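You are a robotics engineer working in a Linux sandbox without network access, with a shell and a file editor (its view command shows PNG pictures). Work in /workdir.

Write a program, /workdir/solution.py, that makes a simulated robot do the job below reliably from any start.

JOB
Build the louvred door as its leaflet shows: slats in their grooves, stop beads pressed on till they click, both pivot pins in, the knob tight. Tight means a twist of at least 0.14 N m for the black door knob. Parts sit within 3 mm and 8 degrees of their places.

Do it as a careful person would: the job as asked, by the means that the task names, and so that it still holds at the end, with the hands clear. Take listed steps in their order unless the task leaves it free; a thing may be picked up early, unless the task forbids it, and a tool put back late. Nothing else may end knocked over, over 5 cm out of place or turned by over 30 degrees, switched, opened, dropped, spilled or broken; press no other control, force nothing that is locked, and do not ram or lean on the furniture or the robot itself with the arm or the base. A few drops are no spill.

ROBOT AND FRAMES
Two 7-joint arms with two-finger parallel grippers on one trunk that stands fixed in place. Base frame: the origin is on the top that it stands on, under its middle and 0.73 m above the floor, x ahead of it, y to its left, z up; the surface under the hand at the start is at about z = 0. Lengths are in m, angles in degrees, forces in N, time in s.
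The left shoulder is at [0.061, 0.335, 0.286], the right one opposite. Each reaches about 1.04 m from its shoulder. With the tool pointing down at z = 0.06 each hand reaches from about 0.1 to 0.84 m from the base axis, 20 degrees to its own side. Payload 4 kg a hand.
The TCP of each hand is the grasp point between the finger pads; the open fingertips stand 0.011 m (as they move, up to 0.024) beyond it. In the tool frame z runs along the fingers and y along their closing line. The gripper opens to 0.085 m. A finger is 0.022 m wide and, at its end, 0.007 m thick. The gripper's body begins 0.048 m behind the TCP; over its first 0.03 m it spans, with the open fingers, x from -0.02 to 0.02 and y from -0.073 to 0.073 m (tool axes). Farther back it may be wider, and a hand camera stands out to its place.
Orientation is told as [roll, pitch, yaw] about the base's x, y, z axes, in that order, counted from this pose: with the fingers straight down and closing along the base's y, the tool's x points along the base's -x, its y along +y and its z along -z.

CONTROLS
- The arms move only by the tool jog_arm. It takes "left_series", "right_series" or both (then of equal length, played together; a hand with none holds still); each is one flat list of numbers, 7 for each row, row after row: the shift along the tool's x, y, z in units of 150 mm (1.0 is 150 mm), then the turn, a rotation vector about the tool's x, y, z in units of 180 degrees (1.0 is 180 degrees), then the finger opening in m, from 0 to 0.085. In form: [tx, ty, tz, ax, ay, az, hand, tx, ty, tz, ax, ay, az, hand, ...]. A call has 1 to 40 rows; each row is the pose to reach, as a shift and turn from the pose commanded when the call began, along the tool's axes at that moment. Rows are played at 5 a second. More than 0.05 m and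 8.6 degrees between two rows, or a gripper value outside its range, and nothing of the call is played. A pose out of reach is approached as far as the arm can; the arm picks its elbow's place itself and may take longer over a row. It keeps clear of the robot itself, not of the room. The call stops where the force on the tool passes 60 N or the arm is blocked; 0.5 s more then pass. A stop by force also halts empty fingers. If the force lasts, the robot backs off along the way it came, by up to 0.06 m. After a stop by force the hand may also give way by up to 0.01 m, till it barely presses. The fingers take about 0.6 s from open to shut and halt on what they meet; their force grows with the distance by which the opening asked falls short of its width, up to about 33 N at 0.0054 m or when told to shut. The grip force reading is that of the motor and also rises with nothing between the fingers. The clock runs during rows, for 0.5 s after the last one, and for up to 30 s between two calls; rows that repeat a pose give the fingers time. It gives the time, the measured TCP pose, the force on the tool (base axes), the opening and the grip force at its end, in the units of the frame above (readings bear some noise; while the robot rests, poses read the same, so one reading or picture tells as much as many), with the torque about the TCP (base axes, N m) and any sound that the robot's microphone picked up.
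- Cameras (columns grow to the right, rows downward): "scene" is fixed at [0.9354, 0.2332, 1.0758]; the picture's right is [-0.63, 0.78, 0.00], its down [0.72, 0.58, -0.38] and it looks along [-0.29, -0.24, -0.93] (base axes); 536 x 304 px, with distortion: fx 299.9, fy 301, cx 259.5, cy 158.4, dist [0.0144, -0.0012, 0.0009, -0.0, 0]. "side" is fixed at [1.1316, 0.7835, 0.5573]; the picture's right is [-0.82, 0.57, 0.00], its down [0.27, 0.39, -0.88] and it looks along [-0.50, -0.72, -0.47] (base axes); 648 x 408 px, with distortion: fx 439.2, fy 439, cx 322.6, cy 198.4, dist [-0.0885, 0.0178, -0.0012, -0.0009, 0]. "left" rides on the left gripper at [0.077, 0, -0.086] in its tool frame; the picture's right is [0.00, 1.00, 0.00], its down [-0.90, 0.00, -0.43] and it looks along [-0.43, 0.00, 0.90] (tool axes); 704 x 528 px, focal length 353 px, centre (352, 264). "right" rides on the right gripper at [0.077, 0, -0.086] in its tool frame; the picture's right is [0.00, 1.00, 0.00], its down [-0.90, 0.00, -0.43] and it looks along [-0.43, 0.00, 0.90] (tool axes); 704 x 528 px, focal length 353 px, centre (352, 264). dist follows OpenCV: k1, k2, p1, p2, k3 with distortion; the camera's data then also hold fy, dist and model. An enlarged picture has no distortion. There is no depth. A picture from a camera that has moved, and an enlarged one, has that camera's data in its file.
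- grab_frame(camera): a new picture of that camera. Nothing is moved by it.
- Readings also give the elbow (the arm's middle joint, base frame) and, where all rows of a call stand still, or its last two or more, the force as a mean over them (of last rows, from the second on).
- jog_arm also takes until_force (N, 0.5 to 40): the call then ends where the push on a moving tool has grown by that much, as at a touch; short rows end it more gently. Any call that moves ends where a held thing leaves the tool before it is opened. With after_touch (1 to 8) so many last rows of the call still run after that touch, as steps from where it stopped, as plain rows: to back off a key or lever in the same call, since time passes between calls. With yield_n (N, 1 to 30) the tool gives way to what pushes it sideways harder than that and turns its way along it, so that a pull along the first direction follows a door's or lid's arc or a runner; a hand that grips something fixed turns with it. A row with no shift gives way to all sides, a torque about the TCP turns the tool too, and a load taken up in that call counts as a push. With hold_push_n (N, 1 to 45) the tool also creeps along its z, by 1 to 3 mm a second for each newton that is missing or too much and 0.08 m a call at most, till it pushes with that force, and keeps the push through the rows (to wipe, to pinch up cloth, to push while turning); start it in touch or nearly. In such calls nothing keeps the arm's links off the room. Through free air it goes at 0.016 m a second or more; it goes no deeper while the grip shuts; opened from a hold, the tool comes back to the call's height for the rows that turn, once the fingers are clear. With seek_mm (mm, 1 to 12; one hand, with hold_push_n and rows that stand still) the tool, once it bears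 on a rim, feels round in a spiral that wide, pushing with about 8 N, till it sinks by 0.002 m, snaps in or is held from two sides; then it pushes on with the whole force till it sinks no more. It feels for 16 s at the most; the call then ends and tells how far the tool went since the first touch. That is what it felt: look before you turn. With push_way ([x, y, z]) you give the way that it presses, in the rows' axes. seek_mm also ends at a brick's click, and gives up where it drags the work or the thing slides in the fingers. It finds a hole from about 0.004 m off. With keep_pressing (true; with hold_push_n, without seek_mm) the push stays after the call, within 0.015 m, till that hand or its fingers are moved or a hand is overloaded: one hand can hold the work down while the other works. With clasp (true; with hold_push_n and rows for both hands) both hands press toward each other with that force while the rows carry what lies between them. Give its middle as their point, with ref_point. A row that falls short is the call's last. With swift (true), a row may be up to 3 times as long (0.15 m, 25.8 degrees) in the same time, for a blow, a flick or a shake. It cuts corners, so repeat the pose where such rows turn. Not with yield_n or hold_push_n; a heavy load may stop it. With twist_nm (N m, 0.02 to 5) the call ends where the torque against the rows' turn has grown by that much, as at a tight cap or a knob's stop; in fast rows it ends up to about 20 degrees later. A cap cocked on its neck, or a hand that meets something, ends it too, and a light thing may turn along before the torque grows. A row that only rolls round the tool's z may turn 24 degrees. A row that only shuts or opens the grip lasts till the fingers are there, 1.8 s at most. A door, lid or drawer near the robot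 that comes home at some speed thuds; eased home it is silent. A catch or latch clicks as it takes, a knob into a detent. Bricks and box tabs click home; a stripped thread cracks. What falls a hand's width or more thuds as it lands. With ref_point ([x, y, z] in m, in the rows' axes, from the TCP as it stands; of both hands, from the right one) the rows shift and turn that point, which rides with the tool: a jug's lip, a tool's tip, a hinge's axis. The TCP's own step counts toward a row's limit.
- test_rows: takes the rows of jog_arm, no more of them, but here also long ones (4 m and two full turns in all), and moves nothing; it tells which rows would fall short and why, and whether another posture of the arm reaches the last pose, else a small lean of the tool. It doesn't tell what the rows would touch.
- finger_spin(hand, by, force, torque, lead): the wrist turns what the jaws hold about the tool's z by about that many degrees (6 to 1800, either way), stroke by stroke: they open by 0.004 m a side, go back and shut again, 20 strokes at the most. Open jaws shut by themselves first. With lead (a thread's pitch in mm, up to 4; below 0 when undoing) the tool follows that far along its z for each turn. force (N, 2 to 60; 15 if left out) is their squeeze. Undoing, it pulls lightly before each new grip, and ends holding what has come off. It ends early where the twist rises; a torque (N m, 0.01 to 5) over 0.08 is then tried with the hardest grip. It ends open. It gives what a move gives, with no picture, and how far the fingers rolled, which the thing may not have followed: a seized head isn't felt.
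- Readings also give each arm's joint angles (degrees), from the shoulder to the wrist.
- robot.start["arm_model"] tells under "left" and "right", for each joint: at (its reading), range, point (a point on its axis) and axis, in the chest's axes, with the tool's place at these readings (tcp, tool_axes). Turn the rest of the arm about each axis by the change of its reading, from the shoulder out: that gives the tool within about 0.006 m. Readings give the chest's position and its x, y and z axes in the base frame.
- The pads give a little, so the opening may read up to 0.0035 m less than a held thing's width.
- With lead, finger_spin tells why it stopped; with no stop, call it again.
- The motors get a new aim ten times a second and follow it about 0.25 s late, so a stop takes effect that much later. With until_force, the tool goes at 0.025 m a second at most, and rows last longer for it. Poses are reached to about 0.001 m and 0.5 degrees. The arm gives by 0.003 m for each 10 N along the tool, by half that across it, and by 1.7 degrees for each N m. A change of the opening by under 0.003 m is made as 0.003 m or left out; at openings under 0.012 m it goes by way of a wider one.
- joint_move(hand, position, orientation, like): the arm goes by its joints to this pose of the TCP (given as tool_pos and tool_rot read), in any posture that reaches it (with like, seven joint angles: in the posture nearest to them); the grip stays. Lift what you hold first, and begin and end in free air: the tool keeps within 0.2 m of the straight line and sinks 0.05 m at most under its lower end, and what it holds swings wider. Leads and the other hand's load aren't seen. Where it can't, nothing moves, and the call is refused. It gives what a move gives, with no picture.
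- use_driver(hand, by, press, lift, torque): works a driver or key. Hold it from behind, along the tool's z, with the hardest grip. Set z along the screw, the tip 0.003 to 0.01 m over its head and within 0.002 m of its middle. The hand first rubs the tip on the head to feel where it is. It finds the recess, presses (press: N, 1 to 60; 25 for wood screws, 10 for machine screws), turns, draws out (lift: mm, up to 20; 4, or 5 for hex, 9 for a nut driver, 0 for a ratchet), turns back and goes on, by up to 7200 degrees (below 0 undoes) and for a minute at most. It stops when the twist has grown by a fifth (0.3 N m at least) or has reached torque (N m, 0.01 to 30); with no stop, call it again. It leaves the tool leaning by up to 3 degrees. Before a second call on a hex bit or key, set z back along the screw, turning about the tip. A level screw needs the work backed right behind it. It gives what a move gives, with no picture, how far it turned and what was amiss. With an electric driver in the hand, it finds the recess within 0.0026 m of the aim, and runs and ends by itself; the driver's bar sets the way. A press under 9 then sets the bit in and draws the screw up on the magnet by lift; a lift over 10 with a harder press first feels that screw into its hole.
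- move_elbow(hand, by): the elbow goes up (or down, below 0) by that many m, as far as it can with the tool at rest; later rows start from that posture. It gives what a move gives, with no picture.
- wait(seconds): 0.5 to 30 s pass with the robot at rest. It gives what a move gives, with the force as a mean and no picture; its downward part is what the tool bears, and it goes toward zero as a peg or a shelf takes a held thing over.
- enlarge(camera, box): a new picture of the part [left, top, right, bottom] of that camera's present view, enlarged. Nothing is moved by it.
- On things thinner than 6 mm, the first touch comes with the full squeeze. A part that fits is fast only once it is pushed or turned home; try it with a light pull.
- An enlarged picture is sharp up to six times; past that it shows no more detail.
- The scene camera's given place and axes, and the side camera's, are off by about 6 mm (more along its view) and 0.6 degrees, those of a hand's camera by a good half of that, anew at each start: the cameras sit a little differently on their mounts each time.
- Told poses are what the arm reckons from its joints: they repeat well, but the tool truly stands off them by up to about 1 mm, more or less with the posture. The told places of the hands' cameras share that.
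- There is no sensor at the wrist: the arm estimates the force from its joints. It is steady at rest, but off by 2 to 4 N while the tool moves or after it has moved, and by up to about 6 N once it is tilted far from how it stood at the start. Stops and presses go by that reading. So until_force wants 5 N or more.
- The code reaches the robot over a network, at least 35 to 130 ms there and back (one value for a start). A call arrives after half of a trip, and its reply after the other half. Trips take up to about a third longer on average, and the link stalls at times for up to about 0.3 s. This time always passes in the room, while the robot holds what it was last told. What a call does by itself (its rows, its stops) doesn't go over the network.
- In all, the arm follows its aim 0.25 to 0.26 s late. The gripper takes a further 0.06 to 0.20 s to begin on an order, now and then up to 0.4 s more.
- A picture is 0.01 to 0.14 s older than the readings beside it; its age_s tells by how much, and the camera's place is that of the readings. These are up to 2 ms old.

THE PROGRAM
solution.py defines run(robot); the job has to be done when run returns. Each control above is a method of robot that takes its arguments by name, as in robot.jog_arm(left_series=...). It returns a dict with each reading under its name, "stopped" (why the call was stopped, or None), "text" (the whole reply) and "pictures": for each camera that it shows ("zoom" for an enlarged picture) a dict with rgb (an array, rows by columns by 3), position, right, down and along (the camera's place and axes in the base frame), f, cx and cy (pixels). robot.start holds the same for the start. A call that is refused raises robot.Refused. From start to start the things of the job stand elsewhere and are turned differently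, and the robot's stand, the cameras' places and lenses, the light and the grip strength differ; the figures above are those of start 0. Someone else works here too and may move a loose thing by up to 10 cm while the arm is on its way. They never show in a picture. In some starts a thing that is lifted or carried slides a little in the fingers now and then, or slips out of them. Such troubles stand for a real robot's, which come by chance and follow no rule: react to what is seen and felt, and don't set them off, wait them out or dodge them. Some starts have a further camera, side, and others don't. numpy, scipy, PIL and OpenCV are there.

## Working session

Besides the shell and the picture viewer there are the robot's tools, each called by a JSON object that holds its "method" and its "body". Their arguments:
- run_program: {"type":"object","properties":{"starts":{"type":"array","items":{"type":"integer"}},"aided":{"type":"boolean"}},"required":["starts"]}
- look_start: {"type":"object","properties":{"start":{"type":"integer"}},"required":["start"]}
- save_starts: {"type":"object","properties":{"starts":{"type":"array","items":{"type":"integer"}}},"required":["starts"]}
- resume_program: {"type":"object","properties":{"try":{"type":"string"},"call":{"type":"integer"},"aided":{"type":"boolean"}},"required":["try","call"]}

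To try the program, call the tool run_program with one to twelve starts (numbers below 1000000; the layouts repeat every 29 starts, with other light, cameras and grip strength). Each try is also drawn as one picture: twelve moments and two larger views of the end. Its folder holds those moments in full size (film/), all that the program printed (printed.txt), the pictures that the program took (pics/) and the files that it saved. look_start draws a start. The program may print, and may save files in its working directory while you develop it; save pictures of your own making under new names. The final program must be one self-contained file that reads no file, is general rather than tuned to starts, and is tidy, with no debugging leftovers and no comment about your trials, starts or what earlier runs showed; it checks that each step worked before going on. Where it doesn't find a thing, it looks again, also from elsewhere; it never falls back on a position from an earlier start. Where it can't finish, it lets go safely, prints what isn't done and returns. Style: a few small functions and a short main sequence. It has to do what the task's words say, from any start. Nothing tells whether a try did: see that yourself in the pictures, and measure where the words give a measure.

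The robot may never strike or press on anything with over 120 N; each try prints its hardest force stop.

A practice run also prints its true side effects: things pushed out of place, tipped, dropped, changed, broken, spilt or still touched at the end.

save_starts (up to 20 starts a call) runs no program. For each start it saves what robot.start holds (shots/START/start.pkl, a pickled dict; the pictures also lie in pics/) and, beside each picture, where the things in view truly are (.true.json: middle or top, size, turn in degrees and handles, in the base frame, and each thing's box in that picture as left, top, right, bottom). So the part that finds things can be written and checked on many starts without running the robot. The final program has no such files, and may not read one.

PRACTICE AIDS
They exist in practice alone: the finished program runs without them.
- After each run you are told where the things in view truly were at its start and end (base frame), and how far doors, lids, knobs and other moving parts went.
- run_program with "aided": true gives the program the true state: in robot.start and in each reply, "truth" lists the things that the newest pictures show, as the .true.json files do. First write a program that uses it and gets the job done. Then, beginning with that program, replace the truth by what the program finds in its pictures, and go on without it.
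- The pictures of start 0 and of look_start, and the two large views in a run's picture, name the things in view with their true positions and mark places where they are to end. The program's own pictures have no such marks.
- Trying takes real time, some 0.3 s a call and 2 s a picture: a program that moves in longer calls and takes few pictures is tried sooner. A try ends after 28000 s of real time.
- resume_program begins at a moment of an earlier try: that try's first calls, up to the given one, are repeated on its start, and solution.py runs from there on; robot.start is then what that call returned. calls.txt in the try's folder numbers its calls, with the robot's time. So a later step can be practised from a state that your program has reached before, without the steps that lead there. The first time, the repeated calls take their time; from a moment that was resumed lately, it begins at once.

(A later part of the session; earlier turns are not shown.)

```bash
cd /workdir; grep -B8 -A3 "leant on" runs/044_start174/log.txt | sed 's/  */ /g' | cut -c1-260; grep -c "leant on" runs/0{36,38,39,40,41,42,43}_*/log.txt | grep -v ":0"; awk 'length>125{print FILENAME": "FNR}' dev/final_v4.py
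```

```text
elbow [-43.7, 45.1, -31.1, 110.7, -62.5, 58.0, 128.4] [-34.6, 41.8, -17.4, 111.3, -68.6, 66.3, 132.8] 615.3
swing right [-32.1, 62.3, -25.4, 97.7, -63.1, 78.6, 150.9] [0.3709, -0.5319, 0.484]
elbow [-32.1, 62.3, -25.4, 97.7, -63.1, 78.6, 150.9] [-23.3, 59.3, -11.2, 98.1, -70.5, 88.5, 155.0] 618.1
swing left [11.5, 22.1, -3.1, 100.2, -34.1, 45.8, -0.5] [0.2162, 0.3038, 0.6759]
swing left [-16.3, 30.6, -27.1, 122.5, -96.3, 37.6, 64.8] [0.2618, 0.3949, 0.6491]
elbow [-16.3, 30.6, -27.1, 122.5, -96.3, 37.6, 64.8] [-7.1, 28.5, -14.6, 122.8, -97.0, 44.1, 63.6] 625.3
swing left [-6.2, 56.1, -15.4, 132.9, -123.9, 83.8, 103.6] [0.406, 0.3729, 0.522]
taken 31.9 [ 1.4 -5.1 -2.8]
 ! left 632.9 ['the left forearm leant on something, up to 14 N'] [ 5.2 1.1 -0.7] [-14.5, 56.3, -9.9, 139.0, -112.1, 87.8, 106.9]
swing left [-9.9, 25.5, -10.8, 129.0, -95.3, 49.5, 66.9] [0.2371, 0.3659, 0.6662]
swing left [23.6, 17.9, 11.3, 106.7, -41.4, 46.4, 5.9] [0.1821, 0.2829, 0.6859]
swing left [43.5, 29.6, 20.6, 80.0, -10.6, 72.4, -22.2] [0.216, 0.1902, 0.6501]
runs/043_start13/log.txt:3
dev/final_v4.py: 539
```

```bash
cd /workdir; cat dev/fk.py | head -30; grep -B12 "leant on" runs/044_start174/log.txt | grep -v "^swing\|^elbow" | sed 's/  */ /g' | cut -c1-160; grep -h -B1 "^taken 3" runs/0{36,38,44}_*/log.txt | grep "^swing\|^elbow" | sed 's/  */ /g' | cut -c1-140; ls runs/044_start174/film; python - <<'E'
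import cv2,numpy as np
a=cv2.imread('/workdir/runs/044_start174/pics/000_scene.png'); import glob
fs=sorted(glob.glob('/workdir/runs/044_start174/film/*.png'))
ims=[cv2.resize(cv2.imread(f),(640,364)) for f in (fs[0],fs[9])]
cv2.imwrite('/workdir/m.png',np.hstack(ims))
E
```

```text
exec(open('/workdir/dev/dv.py').read())
s0=pickle.load(open('/workdir/shots/0/start.pkl','rb'))
def fk(side,q):
    m=s0['arm_model'][side]; T=np.eye(4); pts=[]
    for at,p,a,qq in zip(m['at'],m['point'],m['axis'],q):
        p=np.array(p)*1000; pts.append(apply(T,p)); T=T@shift(*p)@turn(a,qq-at)@shift(*-p)
    pts.append(apply(T,np.array(m['tcp'])*1000))
    return np.array(pts)+np.array(s0['chest position'])*1000
if __name__=='__main__':
    for q in ([-59.3,69.4,-67.4,107.7,-25.7,36.4,103.4],[24.9,80.5,130.7,30.6,-123.5,109.8,-1.1],[26.3,70.2,95.4,35.0,-82.4,109.3,-79.3]):
        print(fk('right',q).round()[[1,3,5,7]].tolist())
    print(s0['arm_model']['right']['range'])
taken 31.9 [ 1.4 -5.1 -2.8]
 ! left 632.9 ['the left forearm leant on something, up to 14 N'] [ 5.2 1.1 -0.7] [-14.5, 56.3, -9.9, 139.0, -112.1, 87.8, 106.9]
elbow [-19.4, 65.4, -31.1, 90.8, -71.3, 68.2, 57.3] [-10.2, 61.3, -14.7, 91.2, -81.1, 80.1, 60.2] 916.6
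swing left [-6.2, 56.1, -15.4, 132.9, -123.9, 83.8, 103.6] [0.406, 0.3729, 0.522]
00_0s.png
01_31s.png
02_53s.png
03_93s.png
04_131s.png
05_184s.png
06_232s.png
07_346s.png
08_479s.png
09_624s.png
10_722s.png
11_890s.png
```

View /workdir/m.png

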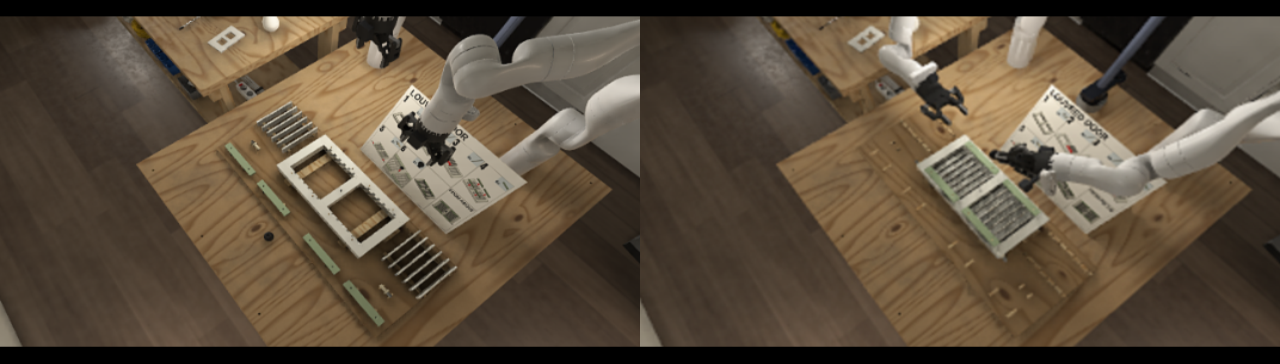

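```bash
cd /workdir && wc -l dev/p*.py && cat dev/p2_parts.py
```

```text
  496 dev/p1_core.py
  483 dev/p2_parts.py
  330 dev/p3_steps.py
   99 dev/p4_main.py
 1408 total


# ---------------------------------------------------------------- the parts and their places

@dataclass(eq=False)
class Kind:
    """A kind of part. In its own axes the fingers usually come from +z and close along y."""
    name: str
    shape: list
    colour: str
    tint: object
    patch: tuple    # its length and width, seen from above
    lies: list      # ways in which it may lie on the table
    turns: list     # turns that leave it looking the same
    grips: list     # (hand's pose, cost) for taking it up wherever it lies


AWKWARD = 20    # the cost from which a grip is a last resort


def grip_at(x, z, lean=0):
    return shift(x, 0, z) @ turn(Y, -lean) @ down(180)


def strip_grips(width, height, *ends):
    """Grips across a long strip: square to its faces if that can be, else at a slant."""
    grips = []
    for roll, x, lean in product(range(0, 180, 15), (0, -25, 25, -50, 50, *ends), (0, -12, 12, -24, 24)):
        top = (width * abs(np.sin(np.radians(roll))) + height * abs(np.cos(np.radians(roll)))) / 2
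        square = roll % 90 == 0
        depths = [top - 12] * bool(square and top > 8) + [-top - 2, 1.2 - top]
        for rank, z in enumerate(depths + [4.5 - top, 7.5 - top] * (not square and min(width, height) > 8)):
            cost = AWKWARD * (not square) + abs(x) / 10 + abs(lean) / 4 + 2 * rank + 8 * (top - z < 5)
            grips += [(turn(X, roll) @ shift(y=y) @ grip_at(x, z + abs(lean) / 6, lean), cost + 2 * abs(y))
                      for y in ((0, -3.5, 3.5) if square else (0,))]
    return grips


FLIPS = [np.eye(4), turn(X, 180), turn(Y, 180), turn(Z, 180)]
SLAT = Kind("slat", [np.vstack([box((-77, 77), (-3, 3), (-14.5, 14.5)), box((-77, 77), (-1.5, 1.5), (-16, 16))])],
            "white", whiteness, (154, 32), [turn(X, roll) for roll in (50, 90, 130)], FLIPS, strip_grips(6, 32, -68, 68))
BEAD = Kind("stop bead", [box((-78, 78), (-12, 12), (-5.5, 5.5))],
            "green", greenness, (156, 24), [turn(X, roll) for roll in (0, 60, 120)], FLIPS,
            strip_grips(24, 11) + [(turn(X, roll) @ grip_at(x, 0.3), 14) for roll in (-10, 10) for x in (0, -30, 30)])
# The pin's x runs from the middle of its collar to the tip of its plug.
PIN = Kind("pivot pin", placed(turn(Y, 90), [lathe((5, 2), (5, 24.5), (3.8, 26)), lathe((9, -2), (9, 2)),
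                                             lathe((5, -2), (5, -19), (4, -20))]),
           "white", greyness, (44, 17), [turn(Z, yaw) @ turn(Y, dip) for yaw in (0, 180) for dip in (-20, 12)],
           [turn(X, roll) for roll in range(0, 360, 15)],
           [(shift(x) @ turn(Z, yaw) @ grip_at(0, z, lean), AWKWARD * (x > 0) + yaw / 90 + abs(lean) / 4 + abs(x + 1.5) / 2 + z + 6)
            for x, z, yaw, lean in product((-1.5, -8, -14, 16, 26), (-6, -2.5), (0, 180), (0, -12, 12, -24, 24))])
# The knob's z runs from its stem to its crown.
KNOB = Kind("knob", [lathe((9, -2), (16, 2.5), (16, 12), (12, 16)), lathe((9, -16), (9, -2))],
            "black", darkness, (34, 32),
            FLIPS[:2] + [turn(Z, yaw) @ turn(Y, tilt) for yaw in range(0, 360, 45) for tilt in (70, 90)],
            [turn(Z, yaw) for yaw in range(0, 360, 15)],
            [(grip_at(0, 7, lean) @ shift(z=depth), AWKWARD * (lean > 66) + abs(lean) / 3 + cost)
             for lean in range(-36, 127, 6) for depth, cost in ((10, 0), (8, 5), (5, 25))]
            + [(turn(X, 180) @ grip_at(0, 6 + lean / 8, lean), 10) for lean in range(0, 43, 6)])


@dataclass(eq=False)
class Spot:
    """A place for a part, in the door's axes, on the side of the hand with this sign."""
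    kind: Kind
    sign: int
    pose: np.ndarray
    in_door: bool
    filled: bool


def lay_out_kit():
    kit = [Spot(KNOB, 0, shift(z=DOOR_TOP + 16), True, False)]
    for s in (1, -1):
        inward = turn(Z, -s * 90)
        pairs = [(SLAT, shift(-30, s * (256 + 30 * k), 28),
                  shift(0, s * BAY_Y + (k - 2.5) * 23.86, 43.3) @ turn(X, -38)) for k in range(6)]
        pairs += [(BEAD, shift(180, s * y, 24.5) @ inward, shift(x, s * BAY_Y, 65.5) @ inward)
                  for y, x in ((125, -83), (320, 83))]
        pairs += [(PIN, shift(106, s * 337, 29) @ inward, shift(90.5, s * 210, 43) @ inward)]
        for kind, rack, home in pairs:
            kit += [Spot(kind, s, rack, False, True), Spot(kind, s, home, True, False)]
    return kit


def spots(hand, kind):
    return [spot for spot in hand.kit if spot.kind is kind and spot.sign in (0, hand.sign)]


def fitted_pieces(hand):
    return [piece for spot in hand.kit if spot.in_door and spot.filled
            for piece in placed(hand.door @ spot.pose, spot.kind.shape)]


def spot_of(hand, kind, part):
    """The free spot at which a part lies, if any, and its offset from there."""
    for spot, turned in product(spots(hand, kind), kind.turns):
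        offset = as_six(inv(hand.door @ spot.pose) @ part @ turned)
        play = 5 if spot.in_door or kind is PIN else 14
        if not spot.filled and norm(offset[:2]) < play and abs(offset[2]) < 4.5 and norm(offset[3:]) < 14:
            return spot, offset
    return None, None


# ---------------------------------------------------------------- searching for a part

def look_around(hand, x, y):
    """Pictures of a place on the table from three sides."""
    views = []
    hand.lift()
    for yaw in (90, 180, 270):
        hand.go(OPEN, leaning(hand, hand.door @ shift(min(x, 200), y, 190) @ down(yaw), 0))
        views.append(hand.look())
        hand.raise_elbow()
    hand.lift()
    sight_door(hand, views, reaches=(30, 15, 6, 2))
    return views


def patches(view, door, kind):
    """Even patches of a part's colour and size, as poses on a level 30 mm above the table."""
    xs, ys = np.arange(-170.0, 450), np.arange(-620.0, 620)
    rgb, seen = plan_view(view, door, 30, xs, ys)
    tint = kind.tint(rgb)
    tint -= cv2.morphologyEx(tint, cv2.MORPH_GRADIENT, np.ones((3, 3)))
    found = []
    for level in np.linspace(*np.percentile(tint[seen], (50, 99.99)), 32)[3:]:
        for contour in cv2.findContours(np.uint8((tint > level) & seen), cv2.RETR_LIST, cv2.CHAIN_APPROX_SIMPLE)[0]:
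            (j, i), sides, angle = cv2.minAreaRect(contour)
            length, width = np.sort(sides)[::-1] / kind.patch
            solid = cv2.contourArea(contour) > (0.35 if kind is PIN else 0.55) * sides[0] * sides[1]
            if 0.55 < length < 1.6 and 0.3 < width < 1.5 and solid:
                pose = door @ shift(xs[0] + i, ys[0] + j, 30) @ turn(Z, 90 * (sides[0] > sides[1]) - angle)
                if all(norm(pose[:3, 3] - other[:3, 3]) > 6 for other in found):
                    found.append(pose)
    return found


def guesses(views, door, kind):
    """Poses in which a part could make one of the patches."""
    for view in views:
        for patch in patches(view, door, kind):
            ray = patch[:3, 3] - view.pose[:3, 3]
            for z, lie in product((18, 42, 66), kind.lies):
                yield shift(*ray * (z - 30) / ray[2]) @ patch @ lie


def distances(hand, points, fixtures, parts):
    """How far each point is from the nearest of some fixtures and of the parts at some spots."""
    solids = [(np.eye(4), piece) for piece in fixtures] + [(spot.pose, np.vstack(spot.kind.shape)) for spot in parts]
    nearest = np.full(len(points), np.inf)
    for pose, piece in solids:
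        local = apply(inv(hand.door @ pose), points)
        nearest = np.minimum(nearest, np.maximum(piece.min(0) - local, local - piece.max(0)).max(1))
    return nearest


def can_lie(hand, kind, part):
    """Whether a part could rest like this: not sunk into the table and, for the knob, not afloat."""
    points = apply(part, np.vstack(kind.shape))
    foot = np.r_[part[:2, 3], points[:, 2].min()]
    afloat = kind is KNOB and distances(hand, foot[None], FIXTURES, [s for s in hand.kit if s.filled])[0] > 7
    return distances(hand, points, GROUND, []).min() > -6 and part[2, 3] < 110 and not afloat


def lies_flat(hand, kind, part):
    """Whether it is a slat on its face on the table or the board."""
    return kind is SLAT and abs(part[2, 1]) > 0.985 and distances(hand, part[None, :3, 3], GROUND, [])[0] < 7


def levelled(hand, slat):
    """A slat that lies flat, without the error that pictures leave in its tilt and height."""
    height = distances(hand, slat[None, :3, 3], GROUND, [])[0]
    tilt = np.degrees(np.cross(slat[:3, 1] * np.sign(slat[2, 1]), Z))
    return shift(*slat[:3, 3] + (3 - height) * Z) @ turn(tilt) @ shift(*-slat[:3, 3]) @ slat


def likeness(hand, views, kind, part):
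    """From 0 to 1: how much of a fitted outline has the part's colour, unless a known thing is there."""
    low, high = kind.shape[0].min(0), kind.shape[0].max(0)
    inside, whole = (apply(part, low + (high - low) * box(*[np.linspace(rim, 1 - rim, 6)] * 3)) for rim in (0.15, 0.03))
    colours = colours_at(views, inside)
    if len(colours) < len(inside) or not can_lie(hand, kind, part):
        return 0.0
    if kind is PIN:
        plug, spindle = (colours_at(views, apply(part, box(end * np.arange(8, 17), (-2, 0, 2), [0]))) for end in (1, -1))
        if min(len(plug), len(spindle)) == 0 or np.median(spindle[:, 0]) > 0.75 * np.median(plug[:, 0]):
            return 0.0
        colours = np.vstack([colours, np.maximum(spindle, 1) * 200 / np.maximum(spindle[:, 1:2], 1)])
    alike = [spot for spot in hand.kit if spot.filled and spot.kind.colour == kind.colour]
    gaps = [distances(hand, whole + z * Z, DOOR if kind.colour == "white" else [], alike) for z in (0, 12, 24)]
    if np.mean(np.min(gaps, 0) < 4) > 0.65:
        return 0.0
    return np.mean(colour_names(colours) == kind.colour) * max(0.0, 1 - 4 * np.mean(gaps[0] < -0.5))


def prior(hand, kind, part):
    """Favours a part that stands in its rack, and doubts a slat on the door, where many edges look alike."""
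    spot, _ = spot_of(hand, kind, part)
    if spot is not None:
        return 1.0 if spot.in_door else 1.25
    return 0.8 if kind is SLAT and part[2, 3] > 52 else 1.0


def find_in(hand, views, kind, middle):
    """The likeliest pose of a stray part near the middle of the pictures, with a score of about 0 to 1."""
    def refined(candidates, reaches, spacing):
        fits = [locate(views, kind.shape, pose, spread, reaches, kind.tint, spacing=spacing)
                for pose in candidates if norm(pose[:2, 3] - middle[:2]) < 220]
        scored = [(share * likeness(hand, views, kind, pose) * prior(hand, kind, pose), pose) for pose, share in fits]
        return sorted(scored, key=lambda result: -result[0])

    spread = {KNOB: (8, 8, 8, 10, 10, 0.01), PIN: (8, 8, 8, 0.01, 15, 10)}.get(kind, (8, 8, 8, 20, 8, 5))
    best = refined([hand.door @ spot.pose for spot in spots(hand, kind) if not spot.filled], (16, 7, 4, 2), 4)[:1]
    if not best or best[0][0] < 0.8:
        rough = refined(guesses(views, hand.door, kind), (14, 7), 10)[:10]
        fine = refined([pose for _, pose in rough], (7, 4, 2, 2), 4)
        slides = (-42, -28, -14, 14, 28, 42) if kind is SLAT else ()
        best += fine + refined([pose @ shift(x) for _, pose in fine[:3] for x in slides], (7, 4, 2, 2), 4)
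    return max(best, key=lambda result: result[0], default=(0, None))


def search(hand, kind, places):
    """Looks round each of the places, given on the left of the door's axes, until the part is found."""
    for x, y in places:
        views = look_around(hand, x, hand.sign * y)
        save(f'search_{hand.reply["time"]:.0f}', {str(i): v for i, v in enumerate(views)} | dict(door=hand.door, kind=kind.name, side=hand.side, middle=apply(hand.door, (x, hand.sign * y, 0)), filled=[s.filled for s in hand.kit]))
        score, part = find_in(hand, views, kind, apply(hand.door, (x, hand.sign * y, 0)))
        log('search', kind.name, x, y, None if part is None else as_six(inv(hand.door) @ part), score)
        if score > (0.35 if kind is KNOB else 0.6):
            return levelled(hand, part) if lies_flat(hand, kind, part) else part
    return None


# ---------------------------------------------------------------- taking a part up

def clearance(hand, pose, opening):
    """How far the fingers, the space between them and the camera stay from all that is in its place."""
    corners = np.array(gripper_shape(opening) + [box((-11, 11), (-opening / 3, opening / 3), (-38, 0)),
                                                 box((55, 100), (-25, 25), (-135, -105))])
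    between = [w * corners[:, :, None] + (1 - w) * corners[:, None] for w in (0.17, 0.33, 0.5)]
    points = apply(pose, np.reshape(between, (-1, 3)))
    return distances(hand, points, FIXTURES, [spot for spot in hand.kit if spot.filled]).min()


def clear_of_leaflet(hand, pose):
    """The leaflet's stand slopes up from the jig toward the robot; the wrist has to stay off it."""
    x, _, z = apply(inv(hand.door) @ pose, -WRIST * Z)
    return x + z / 2 > -35


def jaw_gap(kind, grip):
    return np.ptp(apply(inv(grip), np.vstack(kind.shape))[:, 1]) + 11


def loose_grips(kind, part):
    """A kind's grips and, for a strip that lies at a slant, those from straight above."""
    if kind not in (SLAT, BEAD):
        return kind.grips
    roll = turn(X, np.degrees(np.arctan2(-part[2, 1], part[2, 2])))
    bottom = apply(inv(roll), kind.shape[0])[:, 2].min()
    return kind.grips + [(roll @ grip_at(x, bottom + z + abs(lean) / 6, lean), AWKWARD + abs(x) / 10 + abs(lean) / 4 + 4 * z)
                         for x, z, lean in product((0, -25, 25, -50, 50, -68, 68), (0, 1.2, 2.4), (0, -12, 12))]


def choose_grip(hand, kind, part, grips, steepest=48):
    """The best of the grips that is within reach and has room, or None."""
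    options = []
    for (grip, cost), turned in product(grips, kind.turns):
        pose = part @ turned @ grip
        tilt = np.degrees(np.arccos(np.clip(-pose[2, 2], -1, 1)))
        strain = hand.strain(at_height(pose, max(110, pose[2, 3] + 45)))
        if tilt < steepest and pose[0, 0] > -0.7 and strain < 13 and clear_of_leaflet(hand, pose):
            across = max(0, hand.sign * pose[1, 2])
            options.append((cost + tilt / 6 - 3 * pose[0, 0] + 6 * across + strain / 2, turned @ grip))
    best, chosen = np.inf, None
    for cost, grip in sorted(options, key=lambda option: option[0]):
        if cost < best:
            room = clearance(hand, part @ grip, jaw_gap(kind, grip))
            if room > 0.3 and cost + 3 * max(0, 4 - room) < best:
                best, chosen = cost + 3 * max(0, 4 - room), grip
    return chosen


def lower_around(hand, kind, part, goal):
    """Lowers the open fingers on both sides of a part; beside a flat slat they feel for the ground."""
    for opening in (hand.grip, hand.grip - 6):
        hand.go(opening, goal @ shift(z=-18))
        hand.move(goal, None, step=6, until_force=12)
        if lies_flat(hand, kind, part):
            hand.press(-Z, 6, 6)
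            if hand.pose[2, 3] > goal[2, 3] + 2:    # a finger stands on the slat's edge
                hand.move(opening + 6, None)
                hand.press(-Z, 6, 8)
            return
        if norm(hand.pose[:3, 3] - goal[:3, 3]) < 3.5:
            return
    raise Trouble(f"the fingers met something beside a {kind.name}")


def pick(hand, kind, part, grip):
    """Looks at a part from close by and grips it. Returns the part's pose in the hand, centred by the jaws."""
    near = part @ grip @ shift(z=-42)
    hand.go(hand.risen(110), jaw_gap(kind, grip), at_height(near, max(110, near[2, 3])), near)

    def place(n):
        return shift(*part[:3, 3] + n[:3]) @ turn(Z, n[3]) @ shift(*-part[:3, 3]) @ part @ turn(X, n[4])

    view = hand.look()
    door = placed(hand.door, DOOR) if part[2, 3] < 30 else []
    numbers, share = fit([view], kind.shape, place, (3, 3, 0.4, 1.5, 1), (12, 6, 2), kind.tint, 4, door)
    log('pick', kind.name, numbers, share)
    save(f'pick_{hand.reply["time"]:.0f}', dict(view=view, part=part, found=place(numbers), kind=kind.name))
    if share < 0.45:
        raise Trouble(f"a {kind.name} is not where it was")
    part = place(numbers)
    goal = part @ grip
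    lower_around(hand, kind, part, goal)
    hand.move(0)
    log('grip', hand.opening, as_six(inv(goal) @ hand.pose))
    if not hand.holds():
        raise Trouble(f"the fingers missed a {kind.name}")
    hand.rest = hand.pose
    held = min((inv(hand.pose) @ part @ turned for turned in kind.turns), key=lambda held: held[1, 1] + 2 * held[2, 2])
    return shift(y=-held[1, 3]) @ held


def see_held(hand, kind, held, spread):
    """How a part sits in the fingers now, with the picture that shows it."""
    view = hand.look()
    found, share = locate([view], kind.shape, hand.pose @ held, spread, (24, 12, 6, 2), kind.tint, spacing=4)
    log('held', kind.name, as_six(inv(hand.pose @ held) @ found), share, hand.opening)
    save(f'held_{hand.reply["time"]:.0f}', dict(view=view, pose=hand.pose, held=held, door=hand.door, kind=kind.name))
    if not hand.holds() or share < 0.5 or norm((inv(hand.pose @ held) @ found)[:3, 3]) > 7:
        raise Trouble(f"a {kind.name} slid in the fingers")
    return inv(hand.pose) @ found, view


def landing(hand, overhang):
    """The hand's pose for laying a part down: on the rack's combs if they are free, else on the door."""
    free = not any([spot.filled for spot in spots(hand, SLAT) if not spot.in_door][:4])
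    x, y, z = (-30, 285, 22) if free else (0, BAY_Y, DOOR_TOP)
    return hand.door @ shift(x - overhang, hand.sign * y, z) @ down(180)


def put_down(hand):
    hand.go(hand.risen(120), at_height(hand.rest, 120), shift(z=25) @ hand.rest)
    hand.move(shift(z=-2) @ hand.rest, step=4, until_force=8)
    hand.move(hand.opening + 12, None, None)


def take_over(hand, pose):
    """The other hand takes what this one holds, at a pose in which its fingers lie level."""
    helper = hand.other
    helper.go(pose @ shift(z=-45), pose, step=25)
    helper.move(0)
    log('taken', helper.opening, helper.force)
    if not helper.holds():
        raise Trouble("a part was lost between the hands")
    helper.rest = landing(helper, 0)
    hand.move(hand.opening + 24, None, None)
    hand.go(hand.pose @ shift(z=-70), step=25)


def meeting(hand):
    """Where the hands meet: x points at the other hand. Also gives that hand's attitude there."""
    return shift(hand.door[0, 3] - 60, 0, 220) @ turn(Z, -hand.sign * 90), turn(Y, 90) @ down(0)


def regrip(hand, kind, held, grip):
    """Changes the grip on a strip while the other hand holds it by one end."""
    part, level = meeting(hand)
    end = shift(58) @ level
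    rolls = [part, part @ turn(X, -hand.sign * 90)]

    def ease(choice):
        offer = choice[0] @ choice[1] @ inv(held)
        return hand.sign * (offer[1, 3] / 200 - offer[1, 2] / 2) - offer[2, 2]

    rolled, flip = max(product(rolls, FLIPS), key=ease)
    hand.other.move(50)
    hand.other.swing(rolled @ end @ shift(z=-130))
    hand.swing(rolled @ flip @ inv(held))
    take_over(hand, rolled @ end)
    hand.other.go(part @ end)
    hand.move(OPEN)
    views = []
    for pose in (leaning(hand, shift(*part[:3, 3] + 60 * Z) @ down(180), 0), part @ grip @ shift(z=-55)):
        hand.swing(pose)
        views.append(hand.look())
    found, _ = locate(views, kind.shape, part, (4, 3, 3, 2, 3, 2), (24, 12, 6, 2), kind.tint, spacing=5)
    log('regrip', as_six(inv(part) @ found))
    save(f'regrip_{hand.reply["time"]:.0f}', {str(i): v for i, v in enumerate(views)} | dict(part=part, found=found, kind=kind.name))
    held = pick(hand, kind, found, grip)
    hand.other.move(40, None, None)
    hand.other.go(hand.other.pose @ shift(z=-130))
    park(hand.other)
    hand.lift()
    return held


def draw_out(hand, pin):
    """A pin that has rolled under the door's end is drawn out before it is lifted."""
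    points = apply(inv(hand.door) @ pin, np.vstack(PIN.shape))
    under = 211 - (hand.sign * points[:, 1]).min()
    if 0 < under < 25 and points[:, 0].min() < 103 and pin[2, 3] < 30:
        hand.go(shift(*hand.sign * under * hand.door[:3, 1] + Z) @ hand.pose, step=6)


def take_stray(hand, kind, part, loose_grip, grip):
    """Takes up a part that lies astray and brings it into the grip that its step needs."""
    held = pick(hand, kind, part, loose_grip)
    if kind is PIN:
        draw_out(hand, part)
    hand.rest = landing(hand, held[0, 3])
    hand.lift()
    across, along = abs(held[1, 1]), abs(held[1, 2])
    if kind is PIN and loose_grip[0, 3] < 0 or kind is BEAD and across > 0.9 or norm(as_six(held @ grip)) < 4:
        return held
    if kind is PIN or max(across, along) < 0.99:
        raise Trouble(f"a {kind.name} has to be laid down for a better grip")
    return regrip(hand, kind, held, grip)


def finger_way(hand, body, way, length, yaws):
    """From where to where the shut fingertips can push these points along a direction, or None."""
    across, middle = np.cross(Z, way), body.mean(0)
    behind = middle - (((middle - body) @ way).max() + 16) * way
    spins = sorted(yaws, key=lambda spin: -down(spin)[0, 0])[:3]
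    for z, aside, lean, spin in product((-1.5, 2, 5), (0, -4, 4), (0, 20), spins):
        tip = behind + z * Z + aside * across
        if body[np.abs((body - tip) @ across) < 7, 2].max() > tip[2] + 2:
            path = [shift(*tip + gone * way) @ turn(Y, -lean) @ down(spin) for gone in np.linspace(0, length + 6, 6)]
            if all(hand.strain(at_height(pose, 110)) < 13 and clearance(hand, pose, 0) > 0.3 for pose in path):
                return path[0], path[-1]
    return None


def plan_push(hand, kind, part):
    """A push that slides a strip along the jig to where it can be gripped, or None."""
    low, high = kind.shape[0].min(0), kind.shape[0].max(0)
    body = apply(part, low + (high - low) * box(np.linspace(0, 1, 24), *[np.linspace(0.05, 0.95, 7)] * 2))
    filled = [spot for spot in hand.kit if spot.filled]
    yaws = np.degrees(np.arctan2(part[1, 0], part[0, 0])) + np.arange(0, 360, 90)
    for length, yaw in product((35, 60, 85), yaws):
        way = turn(Z, yaw)[:3, 0]
        goal = shift(*length * way) @ part
        x, y, _ = np.abs((inv(hand.door) @ goal)[:3, 3] - 50 * X)
        gaps = [distances(hand, body + gone * way, FIXTURES, filled).min() for gone in np.linspace(0, length, 9)]
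        if x < (170 if y > 400 else 140) and y < 460 and min(gaps) > min(gaps[0], 0) - 1:
            push = finger_way(hand, body, way, length, yaws)
            if push is not None and choose_grip(hand, kind, goal, loose_grips(kind, goal)) is not None:
                return push
    return None


def push_clear(hand, start, end):
    log('push', as_six(inv(hand.door) @ start), as_six(inv(hand.door) @ end))
    hand.go(hand.risen(110), 0, at_height(start, 110), shift(z=20) @ start)
    hand.move(start, end, None, step=5, until_force=8)
    hand.go(shift(*(start - end)[:3, 3] / 10) @ hand.pose, hand.risen(110))


def fetch(hand, kind, grip, stray):
    """Takes up the stray part if there is room for the fingers, else the next one from the rack."""
    racks = [spot for spot in spots(hand, kind) if not spot.in_door]
    stocked = [spot for spot in racks if spot.filled]
    if stray is not None:
        grips = [option for option in loose_grips(kind, stray) if option[1] < AWKWARD or not stocked]
        loose_grip = choose_grip(hand, kind, stray, [(grip, -15)] + grips)
        if loose_grip is not None:
            held = take_stray(hand, kind, stray, loose_grip, grip)
            empty = next(spot for spot in racks if not spot.filled)
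            hand.rest = hand.door @ empty.pose @ inv(held)
            return held
    if stocked:
        stocked[0].filled, part = False, hand.door @ stocked[0].pose
        return pick(hand, kind, part, inv(part) @ leaning(hand, part @ grip, 55))
    push = None if stray is None or kind is PIN else plan_push(hand, kind, stray)
    if push is None:
        raise Trouble(f"a {kind.name} is lost or cannot be gripped")
    push_clear(hand, *push)
    raise Trouble(f"a {kind.name} had to be pushed into the open")
```

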